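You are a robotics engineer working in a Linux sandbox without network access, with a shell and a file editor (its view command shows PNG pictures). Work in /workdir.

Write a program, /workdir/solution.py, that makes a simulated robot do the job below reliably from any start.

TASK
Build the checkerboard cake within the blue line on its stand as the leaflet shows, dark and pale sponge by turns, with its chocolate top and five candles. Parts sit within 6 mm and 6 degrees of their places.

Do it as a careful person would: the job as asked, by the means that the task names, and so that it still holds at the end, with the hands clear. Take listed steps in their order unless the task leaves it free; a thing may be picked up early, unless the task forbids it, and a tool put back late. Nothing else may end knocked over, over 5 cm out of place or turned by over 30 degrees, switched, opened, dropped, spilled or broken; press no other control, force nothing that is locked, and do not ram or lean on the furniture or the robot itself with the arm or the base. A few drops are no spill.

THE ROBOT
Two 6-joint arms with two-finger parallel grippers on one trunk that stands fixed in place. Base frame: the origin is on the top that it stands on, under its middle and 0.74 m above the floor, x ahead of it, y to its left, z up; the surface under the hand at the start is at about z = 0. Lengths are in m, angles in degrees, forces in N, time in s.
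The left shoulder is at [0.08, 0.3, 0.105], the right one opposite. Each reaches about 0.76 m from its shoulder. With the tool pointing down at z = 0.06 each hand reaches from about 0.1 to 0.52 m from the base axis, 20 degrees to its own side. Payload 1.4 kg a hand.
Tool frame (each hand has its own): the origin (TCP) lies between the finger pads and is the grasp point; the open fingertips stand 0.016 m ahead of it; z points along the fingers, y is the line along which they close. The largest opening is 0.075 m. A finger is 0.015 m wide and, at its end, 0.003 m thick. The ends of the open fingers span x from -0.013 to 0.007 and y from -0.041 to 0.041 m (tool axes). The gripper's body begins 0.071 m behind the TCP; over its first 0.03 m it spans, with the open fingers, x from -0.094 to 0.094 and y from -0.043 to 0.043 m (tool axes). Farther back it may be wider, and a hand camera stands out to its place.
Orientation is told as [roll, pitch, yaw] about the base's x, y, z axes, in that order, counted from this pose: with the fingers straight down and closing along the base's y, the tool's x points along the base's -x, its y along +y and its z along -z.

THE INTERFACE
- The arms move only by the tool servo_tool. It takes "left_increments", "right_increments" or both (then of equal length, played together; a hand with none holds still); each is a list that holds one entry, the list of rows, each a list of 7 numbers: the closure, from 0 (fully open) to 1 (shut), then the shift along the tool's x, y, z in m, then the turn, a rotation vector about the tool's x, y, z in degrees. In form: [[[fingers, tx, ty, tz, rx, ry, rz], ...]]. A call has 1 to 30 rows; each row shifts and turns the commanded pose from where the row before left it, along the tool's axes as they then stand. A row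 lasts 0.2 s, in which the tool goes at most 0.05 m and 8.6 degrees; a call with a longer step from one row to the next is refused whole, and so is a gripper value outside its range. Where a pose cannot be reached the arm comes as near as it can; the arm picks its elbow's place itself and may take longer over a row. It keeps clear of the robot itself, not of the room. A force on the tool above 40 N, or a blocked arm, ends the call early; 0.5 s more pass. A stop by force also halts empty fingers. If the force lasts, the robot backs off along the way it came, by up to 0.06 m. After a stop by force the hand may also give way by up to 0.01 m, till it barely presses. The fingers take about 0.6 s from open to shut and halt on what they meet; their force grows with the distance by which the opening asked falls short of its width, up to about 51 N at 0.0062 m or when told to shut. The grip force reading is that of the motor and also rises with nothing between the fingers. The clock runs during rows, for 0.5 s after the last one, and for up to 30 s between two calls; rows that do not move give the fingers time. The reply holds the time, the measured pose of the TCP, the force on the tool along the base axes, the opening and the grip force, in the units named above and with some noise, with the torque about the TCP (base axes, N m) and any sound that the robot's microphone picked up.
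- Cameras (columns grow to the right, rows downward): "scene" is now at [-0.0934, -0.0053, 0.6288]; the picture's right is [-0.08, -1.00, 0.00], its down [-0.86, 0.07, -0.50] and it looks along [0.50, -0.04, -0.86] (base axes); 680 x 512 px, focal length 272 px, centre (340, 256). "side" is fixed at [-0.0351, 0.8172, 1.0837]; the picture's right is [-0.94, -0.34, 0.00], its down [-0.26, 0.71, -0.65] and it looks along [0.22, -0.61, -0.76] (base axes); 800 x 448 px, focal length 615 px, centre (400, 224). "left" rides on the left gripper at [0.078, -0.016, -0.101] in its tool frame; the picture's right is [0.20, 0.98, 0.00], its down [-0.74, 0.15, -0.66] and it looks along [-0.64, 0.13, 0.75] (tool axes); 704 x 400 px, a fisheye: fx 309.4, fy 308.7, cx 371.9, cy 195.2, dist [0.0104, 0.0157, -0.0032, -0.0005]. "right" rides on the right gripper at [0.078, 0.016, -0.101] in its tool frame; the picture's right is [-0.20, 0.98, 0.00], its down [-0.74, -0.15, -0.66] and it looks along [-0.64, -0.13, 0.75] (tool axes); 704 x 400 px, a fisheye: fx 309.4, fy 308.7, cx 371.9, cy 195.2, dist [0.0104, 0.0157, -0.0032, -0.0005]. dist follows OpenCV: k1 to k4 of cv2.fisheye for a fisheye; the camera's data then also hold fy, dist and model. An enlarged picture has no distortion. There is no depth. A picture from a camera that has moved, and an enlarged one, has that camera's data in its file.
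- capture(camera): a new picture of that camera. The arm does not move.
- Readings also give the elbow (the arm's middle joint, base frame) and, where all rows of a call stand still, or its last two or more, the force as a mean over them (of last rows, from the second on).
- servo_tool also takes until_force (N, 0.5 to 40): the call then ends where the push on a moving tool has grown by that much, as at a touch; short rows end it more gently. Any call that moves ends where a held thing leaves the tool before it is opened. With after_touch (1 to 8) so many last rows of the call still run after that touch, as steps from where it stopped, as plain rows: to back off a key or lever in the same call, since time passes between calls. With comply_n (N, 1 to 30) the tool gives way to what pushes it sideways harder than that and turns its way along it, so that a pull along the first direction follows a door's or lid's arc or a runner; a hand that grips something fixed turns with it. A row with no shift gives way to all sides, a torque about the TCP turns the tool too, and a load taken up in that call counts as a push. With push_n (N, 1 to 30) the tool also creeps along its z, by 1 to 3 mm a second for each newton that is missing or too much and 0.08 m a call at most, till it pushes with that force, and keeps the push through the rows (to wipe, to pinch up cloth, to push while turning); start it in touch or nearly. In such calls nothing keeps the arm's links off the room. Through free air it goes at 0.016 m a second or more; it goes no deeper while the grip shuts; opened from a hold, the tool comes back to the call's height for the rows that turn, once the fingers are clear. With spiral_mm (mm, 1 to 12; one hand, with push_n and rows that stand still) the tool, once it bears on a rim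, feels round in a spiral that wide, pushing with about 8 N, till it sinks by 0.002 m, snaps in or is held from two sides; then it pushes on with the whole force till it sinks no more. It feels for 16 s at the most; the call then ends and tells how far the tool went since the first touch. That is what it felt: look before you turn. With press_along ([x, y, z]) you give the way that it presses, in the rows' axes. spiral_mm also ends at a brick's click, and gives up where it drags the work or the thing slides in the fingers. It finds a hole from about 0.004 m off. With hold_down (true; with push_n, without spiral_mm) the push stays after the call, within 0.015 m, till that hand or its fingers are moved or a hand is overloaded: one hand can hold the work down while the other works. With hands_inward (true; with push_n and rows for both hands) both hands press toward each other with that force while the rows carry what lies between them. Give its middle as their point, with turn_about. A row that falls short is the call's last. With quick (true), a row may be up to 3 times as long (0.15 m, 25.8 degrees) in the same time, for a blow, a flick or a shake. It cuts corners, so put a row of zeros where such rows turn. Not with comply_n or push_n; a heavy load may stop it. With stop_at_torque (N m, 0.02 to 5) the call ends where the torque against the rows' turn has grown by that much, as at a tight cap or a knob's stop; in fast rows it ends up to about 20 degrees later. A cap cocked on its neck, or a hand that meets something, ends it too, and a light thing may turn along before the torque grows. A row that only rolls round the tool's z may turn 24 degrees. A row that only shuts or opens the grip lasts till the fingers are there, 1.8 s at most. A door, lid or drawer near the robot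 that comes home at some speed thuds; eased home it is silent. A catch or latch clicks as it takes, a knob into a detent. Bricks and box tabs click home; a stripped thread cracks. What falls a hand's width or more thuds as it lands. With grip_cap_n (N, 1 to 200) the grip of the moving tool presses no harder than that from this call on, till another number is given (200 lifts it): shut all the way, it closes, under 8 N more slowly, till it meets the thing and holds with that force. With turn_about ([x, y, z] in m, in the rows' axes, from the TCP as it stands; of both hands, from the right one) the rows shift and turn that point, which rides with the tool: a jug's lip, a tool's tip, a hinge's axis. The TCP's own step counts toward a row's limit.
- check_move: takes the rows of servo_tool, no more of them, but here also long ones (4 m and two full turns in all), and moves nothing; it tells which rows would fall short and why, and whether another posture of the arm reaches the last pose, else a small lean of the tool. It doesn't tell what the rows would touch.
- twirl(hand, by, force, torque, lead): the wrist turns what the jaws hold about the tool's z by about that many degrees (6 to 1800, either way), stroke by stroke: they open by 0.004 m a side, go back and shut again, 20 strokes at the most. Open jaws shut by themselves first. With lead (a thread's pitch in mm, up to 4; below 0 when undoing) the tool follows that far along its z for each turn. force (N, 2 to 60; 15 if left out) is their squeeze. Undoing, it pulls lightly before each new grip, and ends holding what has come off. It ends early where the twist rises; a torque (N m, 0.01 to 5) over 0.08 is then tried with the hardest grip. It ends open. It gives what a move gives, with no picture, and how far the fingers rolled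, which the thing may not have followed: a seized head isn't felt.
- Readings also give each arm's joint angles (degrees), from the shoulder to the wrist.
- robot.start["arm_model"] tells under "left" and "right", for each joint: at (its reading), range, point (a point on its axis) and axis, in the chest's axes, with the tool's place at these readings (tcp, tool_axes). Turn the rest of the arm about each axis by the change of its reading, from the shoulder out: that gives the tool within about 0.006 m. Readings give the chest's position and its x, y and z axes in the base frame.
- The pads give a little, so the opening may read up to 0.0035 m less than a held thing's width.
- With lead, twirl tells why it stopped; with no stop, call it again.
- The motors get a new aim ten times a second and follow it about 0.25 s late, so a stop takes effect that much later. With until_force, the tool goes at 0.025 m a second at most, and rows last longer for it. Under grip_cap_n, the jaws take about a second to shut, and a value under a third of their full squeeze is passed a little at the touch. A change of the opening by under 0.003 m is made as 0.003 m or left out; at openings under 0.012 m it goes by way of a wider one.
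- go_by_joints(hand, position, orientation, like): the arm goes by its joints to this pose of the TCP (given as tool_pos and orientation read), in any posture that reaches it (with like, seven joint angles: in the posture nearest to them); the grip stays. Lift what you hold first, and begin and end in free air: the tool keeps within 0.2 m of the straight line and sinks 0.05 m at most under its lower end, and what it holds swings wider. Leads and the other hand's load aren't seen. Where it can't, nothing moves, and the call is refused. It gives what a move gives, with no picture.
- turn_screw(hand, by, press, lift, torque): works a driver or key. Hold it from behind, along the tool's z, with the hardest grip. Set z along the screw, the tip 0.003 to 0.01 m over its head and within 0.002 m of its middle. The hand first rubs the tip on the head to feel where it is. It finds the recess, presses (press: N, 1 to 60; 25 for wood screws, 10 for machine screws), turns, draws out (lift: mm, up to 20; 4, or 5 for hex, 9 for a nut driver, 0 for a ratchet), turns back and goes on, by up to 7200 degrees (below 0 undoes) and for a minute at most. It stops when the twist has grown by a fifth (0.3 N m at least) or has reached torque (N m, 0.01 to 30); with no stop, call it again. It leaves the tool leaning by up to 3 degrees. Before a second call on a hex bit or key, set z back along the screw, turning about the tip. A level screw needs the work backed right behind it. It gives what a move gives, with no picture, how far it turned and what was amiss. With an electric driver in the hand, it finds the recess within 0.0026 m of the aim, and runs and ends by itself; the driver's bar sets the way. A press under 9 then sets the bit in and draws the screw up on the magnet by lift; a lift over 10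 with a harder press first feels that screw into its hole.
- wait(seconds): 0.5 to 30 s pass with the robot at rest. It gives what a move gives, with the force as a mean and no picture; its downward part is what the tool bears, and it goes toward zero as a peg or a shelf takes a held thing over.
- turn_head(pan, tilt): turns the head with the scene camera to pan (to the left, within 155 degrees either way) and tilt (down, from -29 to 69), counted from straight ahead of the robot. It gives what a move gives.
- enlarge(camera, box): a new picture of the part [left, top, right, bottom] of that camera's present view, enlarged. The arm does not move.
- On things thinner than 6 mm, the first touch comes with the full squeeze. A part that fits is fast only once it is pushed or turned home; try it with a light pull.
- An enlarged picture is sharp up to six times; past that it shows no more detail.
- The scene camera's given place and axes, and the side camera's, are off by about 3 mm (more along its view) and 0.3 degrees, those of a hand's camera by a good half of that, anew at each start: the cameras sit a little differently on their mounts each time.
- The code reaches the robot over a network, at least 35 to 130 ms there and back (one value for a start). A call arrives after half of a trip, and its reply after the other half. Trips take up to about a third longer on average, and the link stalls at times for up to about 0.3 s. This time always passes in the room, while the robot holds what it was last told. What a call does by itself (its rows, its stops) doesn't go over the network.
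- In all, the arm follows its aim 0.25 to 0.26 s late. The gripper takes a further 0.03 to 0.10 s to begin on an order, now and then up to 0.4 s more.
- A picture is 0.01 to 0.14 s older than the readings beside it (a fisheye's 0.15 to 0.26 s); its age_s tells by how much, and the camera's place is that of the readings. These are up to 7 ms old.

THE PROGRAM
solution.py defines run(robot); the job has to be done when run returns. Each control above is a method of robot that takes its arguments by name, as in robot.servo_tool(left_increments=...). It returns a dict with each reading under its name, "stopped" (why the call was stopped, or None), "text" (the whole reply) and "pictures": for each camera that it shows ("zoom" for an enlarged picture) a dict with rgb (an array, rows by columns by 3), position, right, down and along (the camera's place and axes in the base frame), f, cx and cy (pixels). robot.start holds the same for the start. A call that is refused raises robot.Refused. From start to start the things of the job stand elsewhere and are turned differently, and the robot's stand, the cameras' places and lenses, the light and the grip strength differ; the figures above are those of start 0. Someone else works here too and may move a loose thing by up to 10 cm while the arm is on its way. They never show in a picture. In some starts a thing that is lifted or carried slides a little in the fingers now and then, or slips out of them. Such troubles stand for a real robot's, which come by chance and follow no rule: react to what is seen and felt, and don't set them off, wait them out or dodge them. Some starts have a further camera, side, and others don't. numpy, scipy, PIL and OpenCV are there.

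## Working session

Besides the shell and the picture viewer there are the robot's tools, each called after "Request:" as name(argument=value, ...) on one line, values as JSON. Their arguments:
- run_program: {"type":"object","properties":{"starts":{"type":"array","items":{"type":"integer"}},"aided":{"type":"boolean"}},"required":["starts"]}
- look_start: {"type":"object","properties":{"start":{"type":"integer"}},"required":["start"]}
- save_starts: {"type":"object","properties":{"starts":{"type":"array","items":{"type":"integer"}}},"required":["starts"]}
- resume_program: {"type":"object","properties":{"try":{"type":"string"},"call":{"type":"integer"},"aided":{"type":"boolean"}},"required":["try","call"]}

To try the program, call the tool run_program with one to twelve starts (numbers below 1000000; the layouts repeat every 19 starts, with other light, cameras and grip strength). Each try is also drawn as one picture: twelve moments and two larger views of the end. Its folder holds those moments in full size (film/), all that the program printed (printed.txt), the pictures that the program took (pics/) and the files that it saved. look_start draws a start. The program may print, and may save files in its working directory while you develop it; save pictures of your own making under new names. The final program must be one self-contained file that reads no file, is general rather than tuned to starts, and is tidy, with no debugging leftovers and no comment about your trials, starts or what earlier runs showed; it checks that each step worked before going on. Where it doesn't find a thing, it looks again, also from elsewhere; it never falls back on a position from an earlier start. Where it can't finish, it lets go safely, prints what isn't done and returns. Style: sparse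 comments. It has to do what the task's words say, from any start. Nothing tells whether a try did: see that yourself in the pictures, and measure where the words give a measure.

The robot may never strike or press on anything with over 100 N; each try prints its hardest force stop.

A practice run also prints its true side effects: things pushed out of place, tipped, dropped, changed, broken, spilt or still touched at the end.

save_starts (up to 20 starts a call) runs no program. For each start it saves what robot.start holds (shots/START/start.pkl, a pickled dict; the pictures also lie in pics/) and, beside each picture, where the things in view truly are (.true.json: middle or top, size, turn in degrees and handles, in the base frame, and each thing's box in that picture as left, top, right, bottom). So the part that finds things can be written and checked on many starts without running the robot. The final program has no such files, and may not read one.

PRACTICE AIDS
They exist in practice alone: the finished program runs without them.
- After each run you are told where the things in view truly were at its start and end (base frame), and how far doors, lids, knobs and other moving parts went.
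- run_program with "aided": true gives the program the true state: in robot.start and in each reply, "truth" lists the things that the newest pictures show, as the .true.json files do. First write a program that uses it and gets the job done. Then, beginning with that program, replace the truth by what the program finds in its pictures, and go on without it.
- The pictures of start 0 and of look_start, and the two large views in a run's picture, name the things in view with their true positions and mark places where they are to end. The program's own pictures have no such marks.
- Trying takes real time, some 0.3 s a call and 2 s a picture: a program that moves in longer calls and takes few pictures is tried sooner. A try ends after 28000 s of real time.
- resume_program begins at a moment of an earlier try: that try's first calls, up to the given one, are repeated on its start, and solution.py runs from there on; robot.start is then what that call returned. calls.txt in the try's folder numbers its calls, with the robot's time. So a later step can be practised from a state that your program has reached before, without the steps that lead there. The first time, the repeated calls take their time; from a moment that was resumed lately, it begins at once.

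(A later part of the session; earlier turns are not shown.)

Request:
run_program(starts=[130,131,132,133,134,135,136,137,138,139,140,141])

```text
start 130: the program ran to its end; ended at 1067 s after 620 calls; force stops 0; side effects: none; picture: runs/046_start130/film.png
truly, at the start (base frame, m): cake stand middle [0.417, -0.27, 0.034], turned -90.0 degrees; chocolate sponge round middle [0.312, -0.43, 0.027], turned -90.0 degrees; small vanilla sponge ring middle [0.244, -0.671, 0.027], turned -39.0 degrees; large chocolate sponge ring middle [0.454, 0.09, 0.027], turned -90.0 degrees; vanilla sponge round middle [0.378, -0.415, 0.027], turned -72.0 degrees; small chocolate sponge ring middle [0.151, -0.487, 0.013], turned 115.0 degrees; large vanilla sponge ring middle [0.29, 0.09, 0.027], turned -90.0 degrees; chocolate sponge round middle [0.472, -0.446, 0.027], turned -142.0 degrees; small vanilla sponge ring middle [0.292, -0.07, 0.027], turned -90.0 degrees; large chocolate sponge ring middle [0.452, -0.075, 0.027], turned -90.0 degrees; chocolate cake top middle [0.442, -0.6, 0.026], turned -90.0 degrees; birthday candle middle [0.244, -0.19, 0.054], turned -90.0 degrees; birthday candle middle [0.244, -0.235, 0.054], turned -90.0 degrees; birthday candle middle [0.244, -0.28, 0.054], turned -90.0 degrees; birthday candle middle [0.244, -0.325, 0.054], turned -90.0 degrees; birthday candle middle [0.244, -0.37, 0.054], turned -90.0 degrees
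truly, at the end (base frame, m): cake stand middle [0.417, -0.27, 0.034], turned -90.0 degrees; chocolate sponge round middle [0.419, -0.269, 0.119], turned -42.0 degrees; small vanilla sponge ring middle [0.418, -0.27, 0.119], turned 23.0 degrees; large chocolate sponge ring middle [0.417, -0.27, 0.119], turned -116.0 degrees; vanilla sponge round middle [0.419, -0.271, 0.093], turned -38.0 degrees; small chocolate sponge ring middle [0.418, -0.271, 0.093], turned -171.0 degrees; large vanilla sponge ring middle [0.42, -0.271, 0.093], turned -102.0 degrees; chocolate sponge round middle [0.416, -0.271, 0.067], turned -94.0 degrees; small vanilla sponge ring middle [0.417, -0.271, 0.067], turned -138.0 degrees; large chocolate sponge ring middle [0.417, -0.27, 0.067], turned -118.0 degrees; chocolate cake top middle [0.417, -0.27, 0.144], turned -18.0 degrees; birthday candle middle [0.471, -0.27, 0.172], turned -77.0 degrees; birthday candle middle [0.433, -0.219, 0.172], turned -61.0 degrees; birthday candle middle [0.373, -0.302, 0.172], turned -50.0 degrees; birthday candle middle [0.374, -0.239, 0.172], turned -19.0 degrees; birthday candle middle [0.434, -0.322, 0.172], turned -18.0 degrees
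Setback: the pale large ring has not stayed in its place.
The cake is finished.

start 131: the program ran to its end; ended at 942 s after 565 calls; force stops 0; side effects: none; picture: runs/046_start131/film.png
truly, at the start (base frame, m): cake stand middle [0.417, -0.27, 0.034], turned -90.0 degrees; chocolate sponge round middle [0.312, -0.43, 0.027], turned -90.0 degrees; small vanilla sponge ring middle [0.146, -0.483, 0.013], turned -25.0 degrees; large chocolate sponge ring middle [0.454, 0.09, 0.027], turned -90.0 degrees; vanilla sponge round middle [0.394, -0.413, 0.027], turned -113.0 degrees; small chocolate sponge ring middle [0.173, -0.635, 0.021], turned -131.0 degrees; large vanilla sponge ring middle [0.29, 0.09, 0.027], turned -90.0 degrees; chocolate sponge round middle [0.482, -0.43, 0.027], turned -90.0 degrees; small vanilla sponge ring middle [0.292, -0.07, 0.027], turned -90.0 degrees; large chocolate sponge ring middle [0.452, -0.075, 0.027], turned -90.0 degrees; chocolate cake top middle [0.442, -0.6, 0.026], turned -90.0 degrees; birthday candle middle [0.244, -0.19, 0.054], turned -90.0 degrees; birthday candle middle [0.244, -0.235, 0.054], turned -90.0 degrees; birthday candle middle [0.244, -0.28, 0.054], turned -90.0 degrees; birthday candle middle [0.244, -0.325, 0.054], turned -90.0 degrees; birthday candle middle [0.244, -0.37, 0.054], turned -90.0 degrees
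truly, at the end (base frame, m): cake stand middle [0.417, -0.27, 0.034], turned -90.0 degrees; chocolate sponge round middle [0.417, -0.271, 0.119], turned -42.0 degrees; small vanilla sponge ring middle [0.417, -0.271, 0.119], turned 58.0 degrees; large chocolate sponge ring middle [0.417, -0.27, 0.119], turned -125.0 degrees; vanilla sponge round middle [0.416, -0.272, 0.093], turned -41.0 degrees; small chocolate sponge ring middle [0.416, -0.272, 0.093], turned -48.0 degrees; large vanilla sponge ring middle [0.418, -0.271, 0.093], turned -140.0 degrees; chocolate sponge round middle [0.417, -0.27, 0.067], turned -42.0 degrees; small vanilla sponge ring middle [0.417, -0.271, 0.067], turned -125.0 degrees; large chocolate sponge ring middle [0.417, -0.27, 0.067], turned -106.0 degrees; chocolate cake top middle [0.417, -0.27, 0.144], turned -18.0 degrees; birthday candle middle [0.472, -0.27, 0.172], turned -85.0 degrees; birthday candle middle [0.373, -0.302, 0.172], turned -60.0 degrees; birthday candle middle [0.374, -0.238, 0.172], turned -42.0 degrees; birthday candle middle [0.433, -0.322, 0.172], turned -36.0 degrees; birthday candle middle [0.434, -0.219, 0.172], turned -11.0 degrees
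The cake is finished.

start 132: the program ran to its end; ended at 1170 s after 647 calls; force stops 0; side effects: none; picture: runs/046_start132/film.png
truly, at the start (base frame, m): cake stand middle [0.412, -0.051, 0.034], turned -89.0 degrees; chocolate sponge round middle [0.309, -0.212, 0.027], turned -89.0 degrees; small vanilla sponge ring middle [0.276, -0.438, 0.027], turned -89.0 degrees; large chocolate sponge ring middle [0.445, 0.309, 0.027], turned -89.0 degrees; vanilla sponge round middle [0.407, -0.225, 0.027], turned -133.0 degrees; small chocolate sponge ring middle [0.275, -0.318, 0.027], turned -89.0 degrees; large vanilla sponge ring middle [0.281, 0.307, 0.027], turned -89.0 degrees; chocolate sponge round middle [0.497, -0.228, 0.027], turned 89.0 degrees; small vanilla sponge ring middle [0.285, 0.147, 0.027], turned -89.0 degrees; large chocolate sponge ring middle [0.445, 0.144, 0.027], turned -89.0 degrees; chocolate cake top middle [0.44, -0.381, 0.026], turned -89.0 degrees; birthday candle middle [0.238, 0.027, 0.054], turned -89.0 degrees; birthday candle middle [0.239, -0.018, 0.054], turned -89.0 degrees; birthday candle middle [0.239, -0.063, 0.054], turned -89.0 degrees; birthday candle middle [0.24, -0.108, 0.054], turned -89.0 degrees; birthday candle middle [0.24, -0.153, 0.054], turned -89.0 degrees
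truly, at the end (base frame, m): cake stand middle [0.412, -0.051, 0.034], turned -89.0 degrees; chocolate sponge round middle [0.414, -0.049, 0.067], turned -54.0 degrees; small vanilla sponge ring middle [0.413, -0.05, 0.067], turned -19.0 degrees; large chocolate sponge ring middle [0.413, -0.052, 0.119], turned -150.0 degrees; vanilla sponge round middle [0.414, -0.051, 0.093], turned -98.0 degrees; small chocolate sponge ring middle [0.413, -0.051, 0.093], turned -29.0 degrees; large vanilla sponge ring middle [0.413, -0.052, 0.093], turned -113.0 degrees; chocolate sponge round middle [0.413, -0.052, 0.119], turned 126.0 degrees; small vanilla sponge ring middle [0.412, -0.052, 0.119], turned -113.0 degrees; large chocolate sponge ring middle [0.412, -0.051, 0.067], turned -128.0 degrees; chocolate cake top middle [0.413, -0.051, 0.144], turned -18.0 degrees; birthday candle middle [0.467, -0.052, 0.172], turned -103.0 degrees; birthday candle middle [0.43, 0.0, 0.172], turned -73.0 degrees; birthday candle middle [0.369, -0.083, 0.172], turned -97.0 degrees; birthday candle middle [0.429, -0.103, 0.172], turned -96.0 degrees; birthday candle middle [0.369, -0.019, 0.172], turned -73.0 degrees
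Setback: the dark small ring is not where it was.
Setback: the dark top has not stayed in its place.
The cake is finished.

start 133: the program ran to its end; ended at 1022 s after 585 calls; force stops 0; side effects: none; picture: runs/046_start133/film.png
truly, at the start (base frame, m): cake stand middle [0.417, -0.07, 0.034], turned -90.0 degrees; chocolate sponge round middle [0.312, -0.23, 0.027], turned -90.0 degrees; small vanilla sponge ring middle [0.241, -0.476, 0.027], turned 3.0 degrees; large chocolate sponge ring middle [0.454, 0.29, 0.027], turned -90.0 degrees; vanilla sponge round middle [0.397, -0.253, 0.027], turned 139.0 degrees; small chocolate sponge ring middle [0.22, -0.331, 0.027], turned 63.0 degrees; large vanilla sponge ring middle [0.29, 0.29, 0.027], turned -90.0 degrees; chocolate sponge round middle [0.479, -0.214, 0.027], turned 159.0 degrees; small vanilla sponge ring middle [0.292, 0.13, 0.027], turned -90.0 degrees; large chocolate sponge ring middle [0.452, 0.125, 0.027], turned -90.0 degrees; chocolate cake top middle [0.442, -0.4, 0.026], turned -90.0 degrees; birthday candle middle [0.244, 0.01, 0.054], turned -90.0 degrees; birthday candle middle [0.244, -0.035, 0.054], turned -90.0 degrees; birthday candle middle [0.244, -0.08, 0.054], turned -90.0 degrees; birthday candle middle [0.244, -0.125, 0.054], turned -90.0 degrees; birthday candle middle [0.244, -0.17, 0.054], turned -90.0 degrees
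truly, at the end (base frame, m): cake stand middle [0.417, -0.07, 0.034], turned -90.0 degrees; chocolate sponge round middle [0.417, -0.069, 0.119], turned -54.0 degrees; small vanilla sponge ring middle [0.418, -0.069, 0.067], turned 89.0 degrees; large chocolate sponge ring middle [0.418, -0.07, 0.067], turned -125.0 degrees; vanilla sponge round middle [0.42, -0.07, 0.093], turned 176.0 degrees; small chocolate sponge ring middle [0.419, -0.07, 0.093], turned 147.0 degrees; large vanilla sponge ring middle [0.418, -0.071, 0.093], turned -138.0 degrees; small vanilla sponge ring middle [0.416, -0.07, 0.119], turned -111.0 degrees; large chocolate sponge ring middle [0.416, -0.071, 0.119], turned -102.0 degrees; chocolate cake top middle [0.416, -0.069, 0.144], turned -19.0 degrees; birthday candle middle [0.47, -0.071, 0.172], turned -105.0 degrees; birthday candle middle [0.432, -0.122, 0.172], turned -108.0 degrees; birthday candle middle [0.373, -0.037, 0.172], turned -86.0 degrees; birthday candle middle [0.434, -0.019, 0.172], turned -94.0 degrees; birthday candle middle [0.372, -0.101, 0.172], turned -85.0 degrees
Setback: the pale large ring is not where it was.
The cake is finished.

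start 134: the program ran to its end; ended at 1087 s after 635 calls; force stops 0; side effects: none; picture: runs/046_start134/film.png
truly, at the start (base frame, m): cake stand middle [0.417, -0.07, 0.034], turned -90.0 degrees; chocolate sponge round middle [0.312, -0.23, 0.027], turned -90.0 degrees; small vanilla sponge ring middle [0.224, -0.469, 0.027], turned -146.0 degrees; large chocolate sponge ring middle [0.454, 0.29, 0.027], turned -90.0 degrees; vanilla sponge round middle [0.386, -0.212, 0.027], turned -46.0 degrees; small chocolate sponge ring middle [0.169, -0.298, 0.02], turned 84.0 degrees; large vanilla sponge ring middle [0.29, 0.29, 0.027], turned -90.0 degrees; chocolate sponge round middle [0.464, -0.284, 0.027], turned 1.0 degrees; small vanilla sponge ring middle [0.292, 0.13, 0.027], turned -90.0 degrees; large chocolate sponge ring middle [0.452, 0.125, 0.027], turned -90.0 degrees; chocolate cake top middle [0.442, -0.4, 0.026], turned -90.0 degrees; birthday candle middle [0.244, 0.01, 0.054], turned -90.0 degrees; birthday candle middle [0.244, -0.035, 0.054], turned -90.0 degrees; birthday candle middle [0.244, -0.08, 0.054], turned -90.0 degrees; birthday candle middle [0.244, -0.125, 0.054], turned -90.0 degrees; birthday candle middle [0.244, -0.17, 0.054], turned -90.0 degrees
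truly, at the end (base frame, m): cake stand middle [0.417, -0.07, 0.034], turned -90.0 degrees; chocolate sponge round middle [0.418, -0.07, 0.119], turned -66.0 degrees; small vanilla sponge ring middle [0.417, -0.07, 0.067], turned -87.0 degrees; large chocolate sponge ring middle [0.416, -0.069, 0.067], turned -126.0 degrees; vanilla sponge round middle [0.417, -0.068, 0.093], turned -47.0 degrees; small chocolate sponge ring middle [0.417, -0.069, 0.093], turned 159.0 degrees; large vanilla sponge ring middle [0.418, -0.069, 0.093], turned -148.0 degrees; chocolate sponge round middle [0.417, -0.07, 0.067], turned 53.0 degrees; small vanilla sponge ring middle [0.418, -0.07, 0.119], turned -114.0 degrees; large chocolate sponge ring middle [0.418, -0.07, 0.119], turned -102.0 degrees; chocolate cake top middle [0.418, -0.071, 0.144], turned -18.0 degrees; birthday candle middle [0.434, -0.02, 0.172], turned -104.0 degrees; birthday candle middle [0.472, -0.071, 0.172], turned -116.0 degrees; birthday candle middle [0.434, -0.122, 0.172], turned -106.0 degrees; birthday candle middle [0.375, -0.039, 0.172], turned -83.0 degrees; birthday candle middle [0.373, -0.102, 0.172], turned -71.0 degrees
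Setback: the dark large ring has not stayed in its place.
Setback: the pale small ring is not where it was.
The cake is finished.

start 135: the program ran to its end; ended at 962 s after 578 calls; force stops 0; side effects: none; picture: runs/046_start135/film.png
truly, at the start (base frame, m): cake stand middle [0.416, -0.23, 0.034], turned -90.0 degrees; chocolate sponge round middle [0.31, -0.389, 0.027], turned -90.0 degrees; small vanilla sponge ring middle [0.214, -0.625, 0.027], turned -96.0 degrees; large chocolate sponge ring middle [0.454, 0.13, 0.027], turned -90.0 degrees; vanilla sponge round middle [0.395, -0.389, 0.027], turned -90.0 degrees; small chocolate sponge ring middle [0.221, -0.487, 0.027], turned -84.0 degrees; large vanilla sponge ring middle [0.29, 0.131, 0.027], turned -90.0 degrees; chocolate sponge round middle [0.48, -0.39, 0.027], turned -90.0 degrees; small vanilla sponge ring middle [0.291, -0.029, 0.027], turned -90.0 degrees; large chocolate sponge ring middle [0.451, -0.035, 0.027], turned -90.0 degrees; chocolate cake top middle [0.44, -0.56, 0.026], turned -90.0 degrees; birthday candle middle [0.243, -0.149, 0.054], turned -90.0 degrees; birthday candle middle [0.243, -0.194, 0.054], turned -90.0 degrees; birthday candle middle [0.243, -0.239, 0.054], turned -90.0 degrees; birthday candle middle [0.243, -0.284, 0.054], turned -90.0 degrees; birthday candle middle [0.243, -0.329, 0.054], turned -90.0 degrees
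truly, at the end (base frame, m): cake stand middle [0.416, -0.23, 0.034], turned -90.0 degrees; chocolate sponge round middle [0.418, -0.229, 0.067], turned -31.0 degrees; small vanilla sponge ring middle [0.418, -0.23, 0.119], turned -9.0 degrees; large chocolate sponge ring middle [0.417, -0.23, 0.119], turned -114.0 degrees; vanilla sponge round middle [0.417, -0.231, 0.093], turned -42.0 degrees; small chocolate sponge ring middle [0.417, -0.231, 0.093], turned -23.0 degrees; large vanilla sponge ring middle [0.417, -0.23, 0.093], turned -140.0 degrees; chocolate sponge round middle [0.418, -0.229, 0.119], turned -55.0 degrees; small vanilla sponge ring middle [0.417, -0.229, 0.067], turned -127.0 degrees; large chocolate sponge ring middle [0.416, -0.229, 0.067], turned -117.0 degrees; chocolate cake top middle [0.417, -0.23, 0.144], turned -17.0 degrees; birthday candle middle [0.471, -0.229, 0.172], turned -97.0 degrees; birthday candle middle [0.432, -0.178, 0.172], turned -73.0 degrees; birthday candle middle [0.373, -0.199, 0.172], turned -59.0 degrees; birthday candle middle [0.373, -0.262, 0.172], turned -37.0 degrees; birthday candle middle [0.435, -0.281, 0.172], turned -36.0 degrees
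Setback: the dark top has not stayed in its place.
The cake is finished.

start 136: the program ran to its end; ended at 1079 s after 614 calls; force stops 0; side effects: none; picture: runs/046_start136/film.png
truly, at the start (base frame, m): cake stand middle [0.416, -0.058, 0.034], turned -90.0 degrees; chocolate sponge round middle [0.311, -0.218, 0.027], turned -90.0 degrees; small vanilla sponge ring middle [0.223, -0.454, 0.027], turned -40.0 degrees; large chocolate sponge ring middle [0.453, 0.302, 0.027], turned -90.0 degrees; vanilla sponge round middle [0.373, -0.254, 0.027], turned 6.0 degrees; small chocolate sponge ring middle [0.276, -0.323, 0.027], turned -90.0 degrees; large vanilla sponge ring middle [0.289, 0.302, 0.027], turned -90.0 degrees; chocolate sponge round middle [0.484, -0.262, 0.027], turned -132.0 degrees; small vanilla sponge ring middle [0.291, 0.142, 0.027], turned -90.0 degrees; large chocolate sponge ring middle [0.451, 0.137, 0.027], turned -90.0 degrees; chocolate cake top middle [0.441, -0.388, 0.026], turned -90.0 degrees; birthday candle middle [0.243, 0.022, 0.054], turned -90.0 degrees; birthday candle middle [0.243, -0.023, 0.054], turned -90.0 degrees; birthday candle middle [0.243, -0.068, 0.054], turned -90.0 degrees; birthday candle middle [0.243, -0.113, 0.054], turned -90.0 degrees; birthday candle middle [0.243, -0.158, 0.054], turned -90.0 degrees
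truly, at the end (base frame, m): cake stand middle [0.416, -0.058, 0.034], turned -90.0 degrees; chocolate sponge round middle [0.416, -0.059, 0.067], turned -67.0 degrees; small vanilla sponge ring middle [0.416, -0.06, 0.067], turned 44.0 degrees; large chocolate sponge ring middle [0.416, -0.06, 0.067], turned -124.0 degrees; vanilla sponge round middle [0.416, -0.059, 0.093], turned 42.0 degrees; small chocolate sponge ring middle [0.416, -0.058, 0.093], turned -43.0 degrees; large vanilla sponge ring middle [0.415, -0.058, 0.093], turned -112.0 degrees; chocolate sponge round middle [0.416, -0.06, 0.119], turned -108.0 degrees; small vanilla sponge ring middle [0.416, -0.059, 0.119], turned -113.0 degrees; large chocolate sponge ring middle [0.415, -0.059, 0.119], turned -102.0 degrees; chocolate cake top middle [0.416, -0.06, 0.144], turned -18.0 degrees; birthday candle middle [0.469, -0.059, 0.172], turned -115.0 degrees; birthday candle middle [0.432, -0.008, 0.172], turned -76.0 degrees; birthday candle middle [0.372, -0.028, 0.172], turned -94.0 degrees; birthday candle middle [0.433, -0.111, 0.172], turned -106.0 degrees; birthday candle middle [0.372, -0.092, 0.172], turned -84.0 degrees
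Setback: the cake is not where it was.
The cake is finished.

start 137: the program ran to its end; ended at 1167 s after 682 calls; force stops 0; side effects: none; picture: runs/046_start137/film.png
truly, at the start (base frame, m): cake stand middle [0.417, -0.07, 0.034], turned -90.0 degrees; chocolate sponge round middle [0.312, -0.23, 0.027], turned -90.0 degrees; small vanilla sponge ring middle [0.237, -0.458, 0.027], turned 94.0 degrees; large chocolate sponge ring middle [0.454, 0.29, 0.027], turned -90.0 degrees; vanilla sponge round middle [0.409, -0.287, 0.027], turned 93.0 degrees; small chocolate sponge ring middle [0.203, -0.331, 0.025], turned 67.0 degrees; large vanilla sponge ring middle [0.29, 0.29, 0.027], turned -90.0 degrees; chocolate sponge round middle [0.489, -0.249, 0.027], turned 76.0 degrees; small vanilla sponge ring middle [0.292, 0.13, 0.027], turned -90.0 degrees; large chocolate sponge ring middle [0.452, 0.125, 0.027], turned -90.0 degrees; chocolate cake top middle [0.442, -0.4, 0.026], turned -90.0 degrees; birthday candle middle [0.244, 0.01, 0.054], turned -90.0 degrees; birthday candle middle [0.244, -0.035, 0.054], turned -90.0 degrees; birthday candle middle [0.244, -0.08, 0.054], turned -90.0 degrees; birthday candle middle [0.244, -0.125, 0.054], turned -90.0 degrees; birthday candle middle [0.244, -0.17, 0.054], turned -90.0 degrees
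truly, at the end (base frame, m): cake stand middle [0.417, -0.07, 0.034], turned -90.0 degrees; chocolate sponge round middle [0.417, -0.07, 0.067], turned -54.0 degrees; small vanilla sponge ring middle [0.417, -0.07, 0.067], turned 166.0 degrees; large chocolate sponge ring middle [0.416, -0.071, 0.067], turned -120.0 degrees; vanilla sponge round middle [0.419, -0.071, 0.093], turned 140.0 degrees; small chocolate sponge ring middle [0.419, -0.07, 0.093], turned 143.0 degrees; large vanilla sponge ring middle [0.419, -0.069, 0.093], turned -113.0 degrees; chocolate sponge round middle [0.419, -0.07, 0.119], turned 109.0 degrees; small vanilla sponge ring middle [0.418, -0.069, 0.119], turned -112.0 degrees; large chocolate sponge ring middle [0.417, -0.07, 0.119], turned -99.0 degrees; chocolate cake top middle [0.418, -0.07, 0.144], turned -19.0 degrees; birthday candle middle [0.472, -0.071, 0.172], turned -107.0 degrees; birthday candle middle [0.436, -0.02, 0.172], turned -69.0 degrees; birthday candle middle [0.433, -0.122, 0.172], turned -108.0 degrees; birthday candle middle [0.375, -0.038, 0.172], turned -95.0 degrees; birthday candle middle [0.373, -0.101, 0.172], turned -72.0 degrees
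Setback: the dark large ring cannot be lined up.
Setback: the pale large ring has not stayed in its place.
The cake is finished.

start 138: the program ran to its end; ended at 861 s after 532 calls; force stops 0; side effects: none; picture: runs/046_start138/film.png
truly, at the start (base frame, m): cake stand middle [0.417, -0.27, 0.034], turned -90.0 degrees; chocolate sponge round middle [0.312, -0.43, 0.027], turned -90.0 degrees; small vanilla sponge ring middle [0.254, -0.676, 0.027], turned -161.0 degrees; large chocolate sponge ring middle [0.454, 0.09, 0.027], turned -90.0 degrees; vanilla sponge round middle [0.397, -0.43, 0.027], turned -90.0 degrees; small chocolate sponge ring middle [0.164, -0.53, 0.013], turned 160.0 degrees; large vanilla sponge ring middle [0.29, 0.09, 0.027], turned -90.0 degrees; chocolate sponge round middle [0.482, -0.43, 0.027], turned -90.0 degrees; small vanilla sponge ring middle [0.292, -0.07, 0.027], turned -90.0 degrees; large chocolate sponge ring middle [0.452, -0.075, 0.027], turned -90.0 degrees; chocolate cake top middle [0.442, -0.6, 0.026], turned -90.0 degrees; birthday candle middle [0.244, -0.19, 0.054], turned -90.0 degrees; birthday candle middle [0.244, -0.235, 0.054], turned -90.0 degrees; birthday candle middle [0.244, -0.28, 0.054], turned -90.0 degrees; birthday candle middle [0.244, -0.325, 0.054], turned -90.0 degrees; birthday candle middle [0.244, -0.37, 0.054], turned -90.0 degrees
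truly, at the end (base frame, m): cake stand middle [0.417, -0.27, 0.034], turned -90.0 degrees; chocolate sponge round middle [0.418, -0.27, 0.067], turned -42.0 degrees; small vanilla sponge ring middle [0.418, -0.27, 0.067], turned -102.0 degrees; large chocolate sponge ring middle [0.417, -0.27, 0.119], turned -114.0 degrees; vanilla sponge round middle [0.418, -0.272, 0.093], turned -41.0 degrees; small chocolate sponge ring middle [0.417, -0.271, 0.093], turned -140.0 degrees; large vanilla sponge ring middle [0.418, -0.272, 0.093], turned -140.0 degrees; chocolate sponge round middle [0.419, -0.27, 0.119], turned -54.0 degrees; small vanilla sponge ring middle [0.418, -0.27, 0.119], turned -138.0 degrees; large chocolate sponge ring middle [0.418, -0.271, 0.067], turned -129.0 degrees; chocolate cake top middle [0.416, -0.27, 0.144], turned -18.0 degrees; birthday candle middle [0.47, -0.27, 0.172], turned -85.0 degrees; birthday candle middle [0.432, -0.219, 0.172], turned -59.0 degrees; birthday candle middle [0.373, -0.302, 0.172], turned -49.0 degrees; birthday candle middle [0.372, -0.239, 0.172], turned -26.0 degrees; birthday candle middle [0.433, -0.321, 0.172], turned -25.0 degrees
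The cake is finished.

start 139: the program ran to its end; ended at 977 s after 565 calls; force stops 0; side effects: none; picture: runs/046_start139/film.png
truly, at the start (base frame, m): cake stand middle [0.417, -0.27, 0.034], turned -90.0 degrees; chocolate sponge round middle [0.312, -0.43, 0.027], turned -90.0 degrees; small vanilla sponge ring middle [0.231, -0.669, 0.027], turned 16.0 degrees; large chocolate sponge ring middle [0.454, 0.09, 0.027], turned -90.0 degrees; vanilla sponge round middle [0.406, -0.485, 0.027], turned -8.0 degrees; small chocolate sponge ring middle [0.145, -0.498, 0.013], turned 104.0 degrees; large vanilla sponge ring middle [0.29, 0.09, 0.027], turned -90.0 degrees; chocolate sponge round middle [0.486, -0.462, 0.027], turned 136.0 degrees; small vanilla sponge ring middle [0.292, -0.07, 0.027], turned -90.0 degrees; large chocolate sponge ring middle [0.452, -0.075, 0.027], turned -90.0 degrees; chocolate cake top middle [0.442, -0.6, 0.026], turned -90.0 degrees; birthday candle middle [0.244, -0.19, 0.054], turned -90.0 degrees; birthday candle middle [0.244, -0.235, 0.054], turned -90.0 degrees; birthday candle middle [0.244, -0.28, 0.054], turned -90.0 degrees; birthday candle middle [0.244, -0.325, 0.054], turned -90.0 degrees; birthday candle middle [0.244, -0.37, 0.054], turned -90.0 degrees
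truly, at the end (base frame, m): cake stand middle [0.417, -0.27, 0.034], turned -90.0 degrees; chocolate sponge round middle [0.418, -0.27, 0.067], turned -42.0 degrees; small vanilla sponge ring middle [0.419, -0.27, 0.119], turned 89.0 degrees; large chocolate sponge ring middle [0.418, -0.27, 0.119], turned -115.0 degrees; vanilla sponge round middle [0.418, -0.271, 0.093], turned 39.0 degrees; small chocolate sponge ring middle [0.418, -0.271, 0.093], turned -173.0 degrees; large vanilla sponge ring middle [0.418, -0.271, 0.093], turned -155.0 degrees; chocolate sponge round middle [0.42, -0.271, 0.119], turned -177.0 degrees; small vanilla sponge ring middle [0.419, -0.271, 0.067], turned -126.0 degrees; large chocolate sponge ring middle [0.418, -0.271, 0.067], turned -116.0 degrees; chocolate cake top middle [0.418, -0.271, 0.144], turned -18.0 degrees; birthday candle middle [0.472, -0.271, 0.172], turned -73.0 degrees; birthday candle middle [0.434, -0.219, 0.172], turned -60.0 degrees; birthday candle middle [0.375, -0.303, 0.172], turned -61.0 degrees; birthday candle middle [0.375, -0.239, 0.172], turned -24.0 degrees; birthday candle middle [0.435, -0.322, 0.172], turned -38.0 degrees
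The cake is finished.

start 140: the program ran to its end; ended at 864 s after 442 calls; force stops 0; side effects: none; picture: runs/046_start140/film.png
truly, at the start (base frame, m): cake stand middle [0.417, -0.12, 0.034], turned -90.0 degrees; chocolate sponge round middle [0.312, -0.28, 0.027], turned -90.0 degrees; small vanilla sponge ring middle [0.19, -0.498, 0.023], turned 175.0 degrees; large chocolate sponge ring middle [0.454, 0.24, 0.027], turned -90.0 degrees; vanilla sponge round middle [0.39, -0.287, 0.027], turned 170.0 degrees; small chocolate sponge ring middle [0.19, -0.362, 0.022], turned 140.0 degrees; large vanilla sponge ring middle [0.29, 0.24, 0.027], turned -90.0 degrees; chocolate sponge round middle [0.477, -0.306, 0.027], turned 2.0 degrees; small vanilla sponge ring middle [0.292, 0.08, 0.027], turned -90.0 degrees; large chocolate sponge ring middle [0.452, 0.075, 0.027], turned -90.0 degrees; chocolate cake top middle [0.442, -0.45, 0.026], turned -90.0 degrees; birthday candle middle [0.244, -0.04, 0.054], turned -90.0 degrees; birthday candle middle [0.244, -0.085, 0.054], turned -90.0 degrees; birthday candle middle [0.244, -0.13, 0.054], turned -90.0 degrees; birthday candle middle [0.244, -0.175, 0.054], turned -90.0 degrees; birthday candle middle [0.244, -0.22, 0.054], turned -90.0 degrees
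truly, at the end (base frame, m): cake stand middle [0.417, -0.12, 0.034], turned -90.0 degrees; chocolate sponge round middle [0.418, -0.12, 0.067], turned -42.0 degrees; small vanilla sponge ring middle [0.19, -0.498, 0.023], turned 175.0 degrees; large chocolate sponge ring middle [0.418, -0.13, 0.119], turned -86.0 degrees; vanilla sponge round middle [0.418, -0.12, 0.093], turned -155.0 degrees; small chocolate sponge ring middle [0.417, -0.121, 0.093], turned -134.0 degrees; large vanilla sponge ring middle [0.417, -0.12, 0.093], turned -125.0 degrees; chocolate sponge round middle [0.477, -0.306, 0.027], turned 2.0 degrees; small vanilla sponge ring middle [0.418, -0.12, 0.067], turned -125.0 degrees; large chocolate sponge ring middle [0.417, -0.12, 0.067], turned -103.0 degrees; chocolate cake top middle [0.442, -0.45, 0.026], turned -90.0 degrees; birthday candle middle [0.244, -0.04, 0.054], turned -90.0 degrees; birthday candle middle [0.244, -0.085, 0.054], turned -90.0 degrees; birthday candle middle [0.244, -0.13, 0.054], turned -90.0 degrees; birthday candle middle [0.244, -0.175, 0.054], turned -90.0 degrees; birthday candle middle [0.244, -0.22, 0.054], turned -90.0 degrees
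Setback: the dark large ring has not stayed in its place.
Setback: the dark large ring has not stayed in its place.
Setback: the dark large ring has not stayed in its place.
Setback: no dark large ring is within reach.
Setback: no dark large ring is within reach.
Setback: no dark large ring is within reach.
Setback: no dark large ring is within reach.
Not done: dark large ring, pale small ring, dark round, dark top, candle, candle, candle, candle, candle

start 141: the program ran to its end; ended at 769 s after 377 calls; force stops 0; side effects: none; picture: runs/046_start141/film.png
truly, at the start (base frame, m): cake stand middle [0.415, -0.191, 0.034], turned -90.0 degrees; chocolate sponge round middle [0.31, -0.351, 0.027], turned -90.0 degrees; small vanilla sponge ring middle [0.19, -0.579, 0.023], turned -89.0 degrees; large chocolate sponge ring middle [0.452, 0.169, 0.027], turned -90.0 degrees; vanilla sponge round middle [0.389, -0.38, 0.027], turned -60.0 degrees; small chocolate sponge ring middle [0.166, -0.431, 0.02], turned 11.0 degrees; large vanilla sponge ring middle [0.288, 0.169, 0.027], turned -90.0 degrees; chocolate sponge round middle [0.467, -0.329, 0.027], turned -167.0 degrees; small vanilla sponge ring middle [0.29, 0.009, 0.027], turned -90.0 degrees; large chocolate sponge ring middle [0.45, 0.004, 0.027], turned -90.0 degrees; chocolate cake top middle [0.439, -0.521, 0.026], turned -90.0 degrees; birthday candle middle [0.242, -0.111, 0.054], turned -90.0 degrees; birthday candle middle [0.242, -0.156, 0.054], turned -90.0 degrees; birthday candle middle [0.242, -0.201, 0.054], turned -90.0 degrees; birthday candle middle [0.242, -0.246, 0.054], turned -90.0 degrees; birthday candle middle [0.242, -0.291, 0.054], turned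 -90.0 degrees
truly, at the end (base frame, m): cake stand middle [0.415, -0.191, 0.034], turned -90.0 degrees; chocolate sponge round middle [0.416, -0.191, 0.067], turned -43.0 degrees; small vanilla sponge ring middle [0.19, -0.579, 0.023], turned -89.0 degrees; large chocolate sponge ring middle [0.452, 0.169, 0.027], turned -90.0 degrees; vanilla sponge round middle [0.416, -0.192, 0.093], turned -12.0 degrees; small chocolate sponge ring middle [0.416, -0.191, 0.093], turned 120.0 degrees; large vanilla sponge ring middle [0.414, -0.19, 0.093], turned -118.0 degrees; chocolate sponge round middle [0.467, -0.329, 0.027], turned -167.0 degrees; small vanilla sponge ring middle [0.416, -0.191, 0.067], turned -125.0 degrees; large chocolate sponge ring middle [0.415, -0.191, 0.067], turned -116.0 degrees; chocolate cake top middle [0.439, -0.521, 0.026], turned -90.0 degrees; birthday candle middle [0.242, -0.111, 0.054], turned -90.0 degrees; birthday candle middle [0.242, -0.156, 0.054], turned -90.0 degrees; birthday candle middle [0.242, -0.201, 0.054], turned -90.0 degrees; birthday candle middle [0.242, -0.246, 0.054], turned -90.0 degrees; birthday candle middle [0.242, -0.291, 0.054], turned -90.0 degrees
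Setback: the left hand camera does not find the parts.
Setback: the left hand camera does not find the parts.
Setback: the left hand camera does not find the parts.
Setback: the left hand camera does not find the parts.
Setback: the left hand camera does not find the parts.
Setback: the left hand camera does not find the parts.
Setback: the left hand camera does not find the parts.
Not done: dark large ring, pale small ring, dark round, dark top, candle, candle, candle, candle, candle
```

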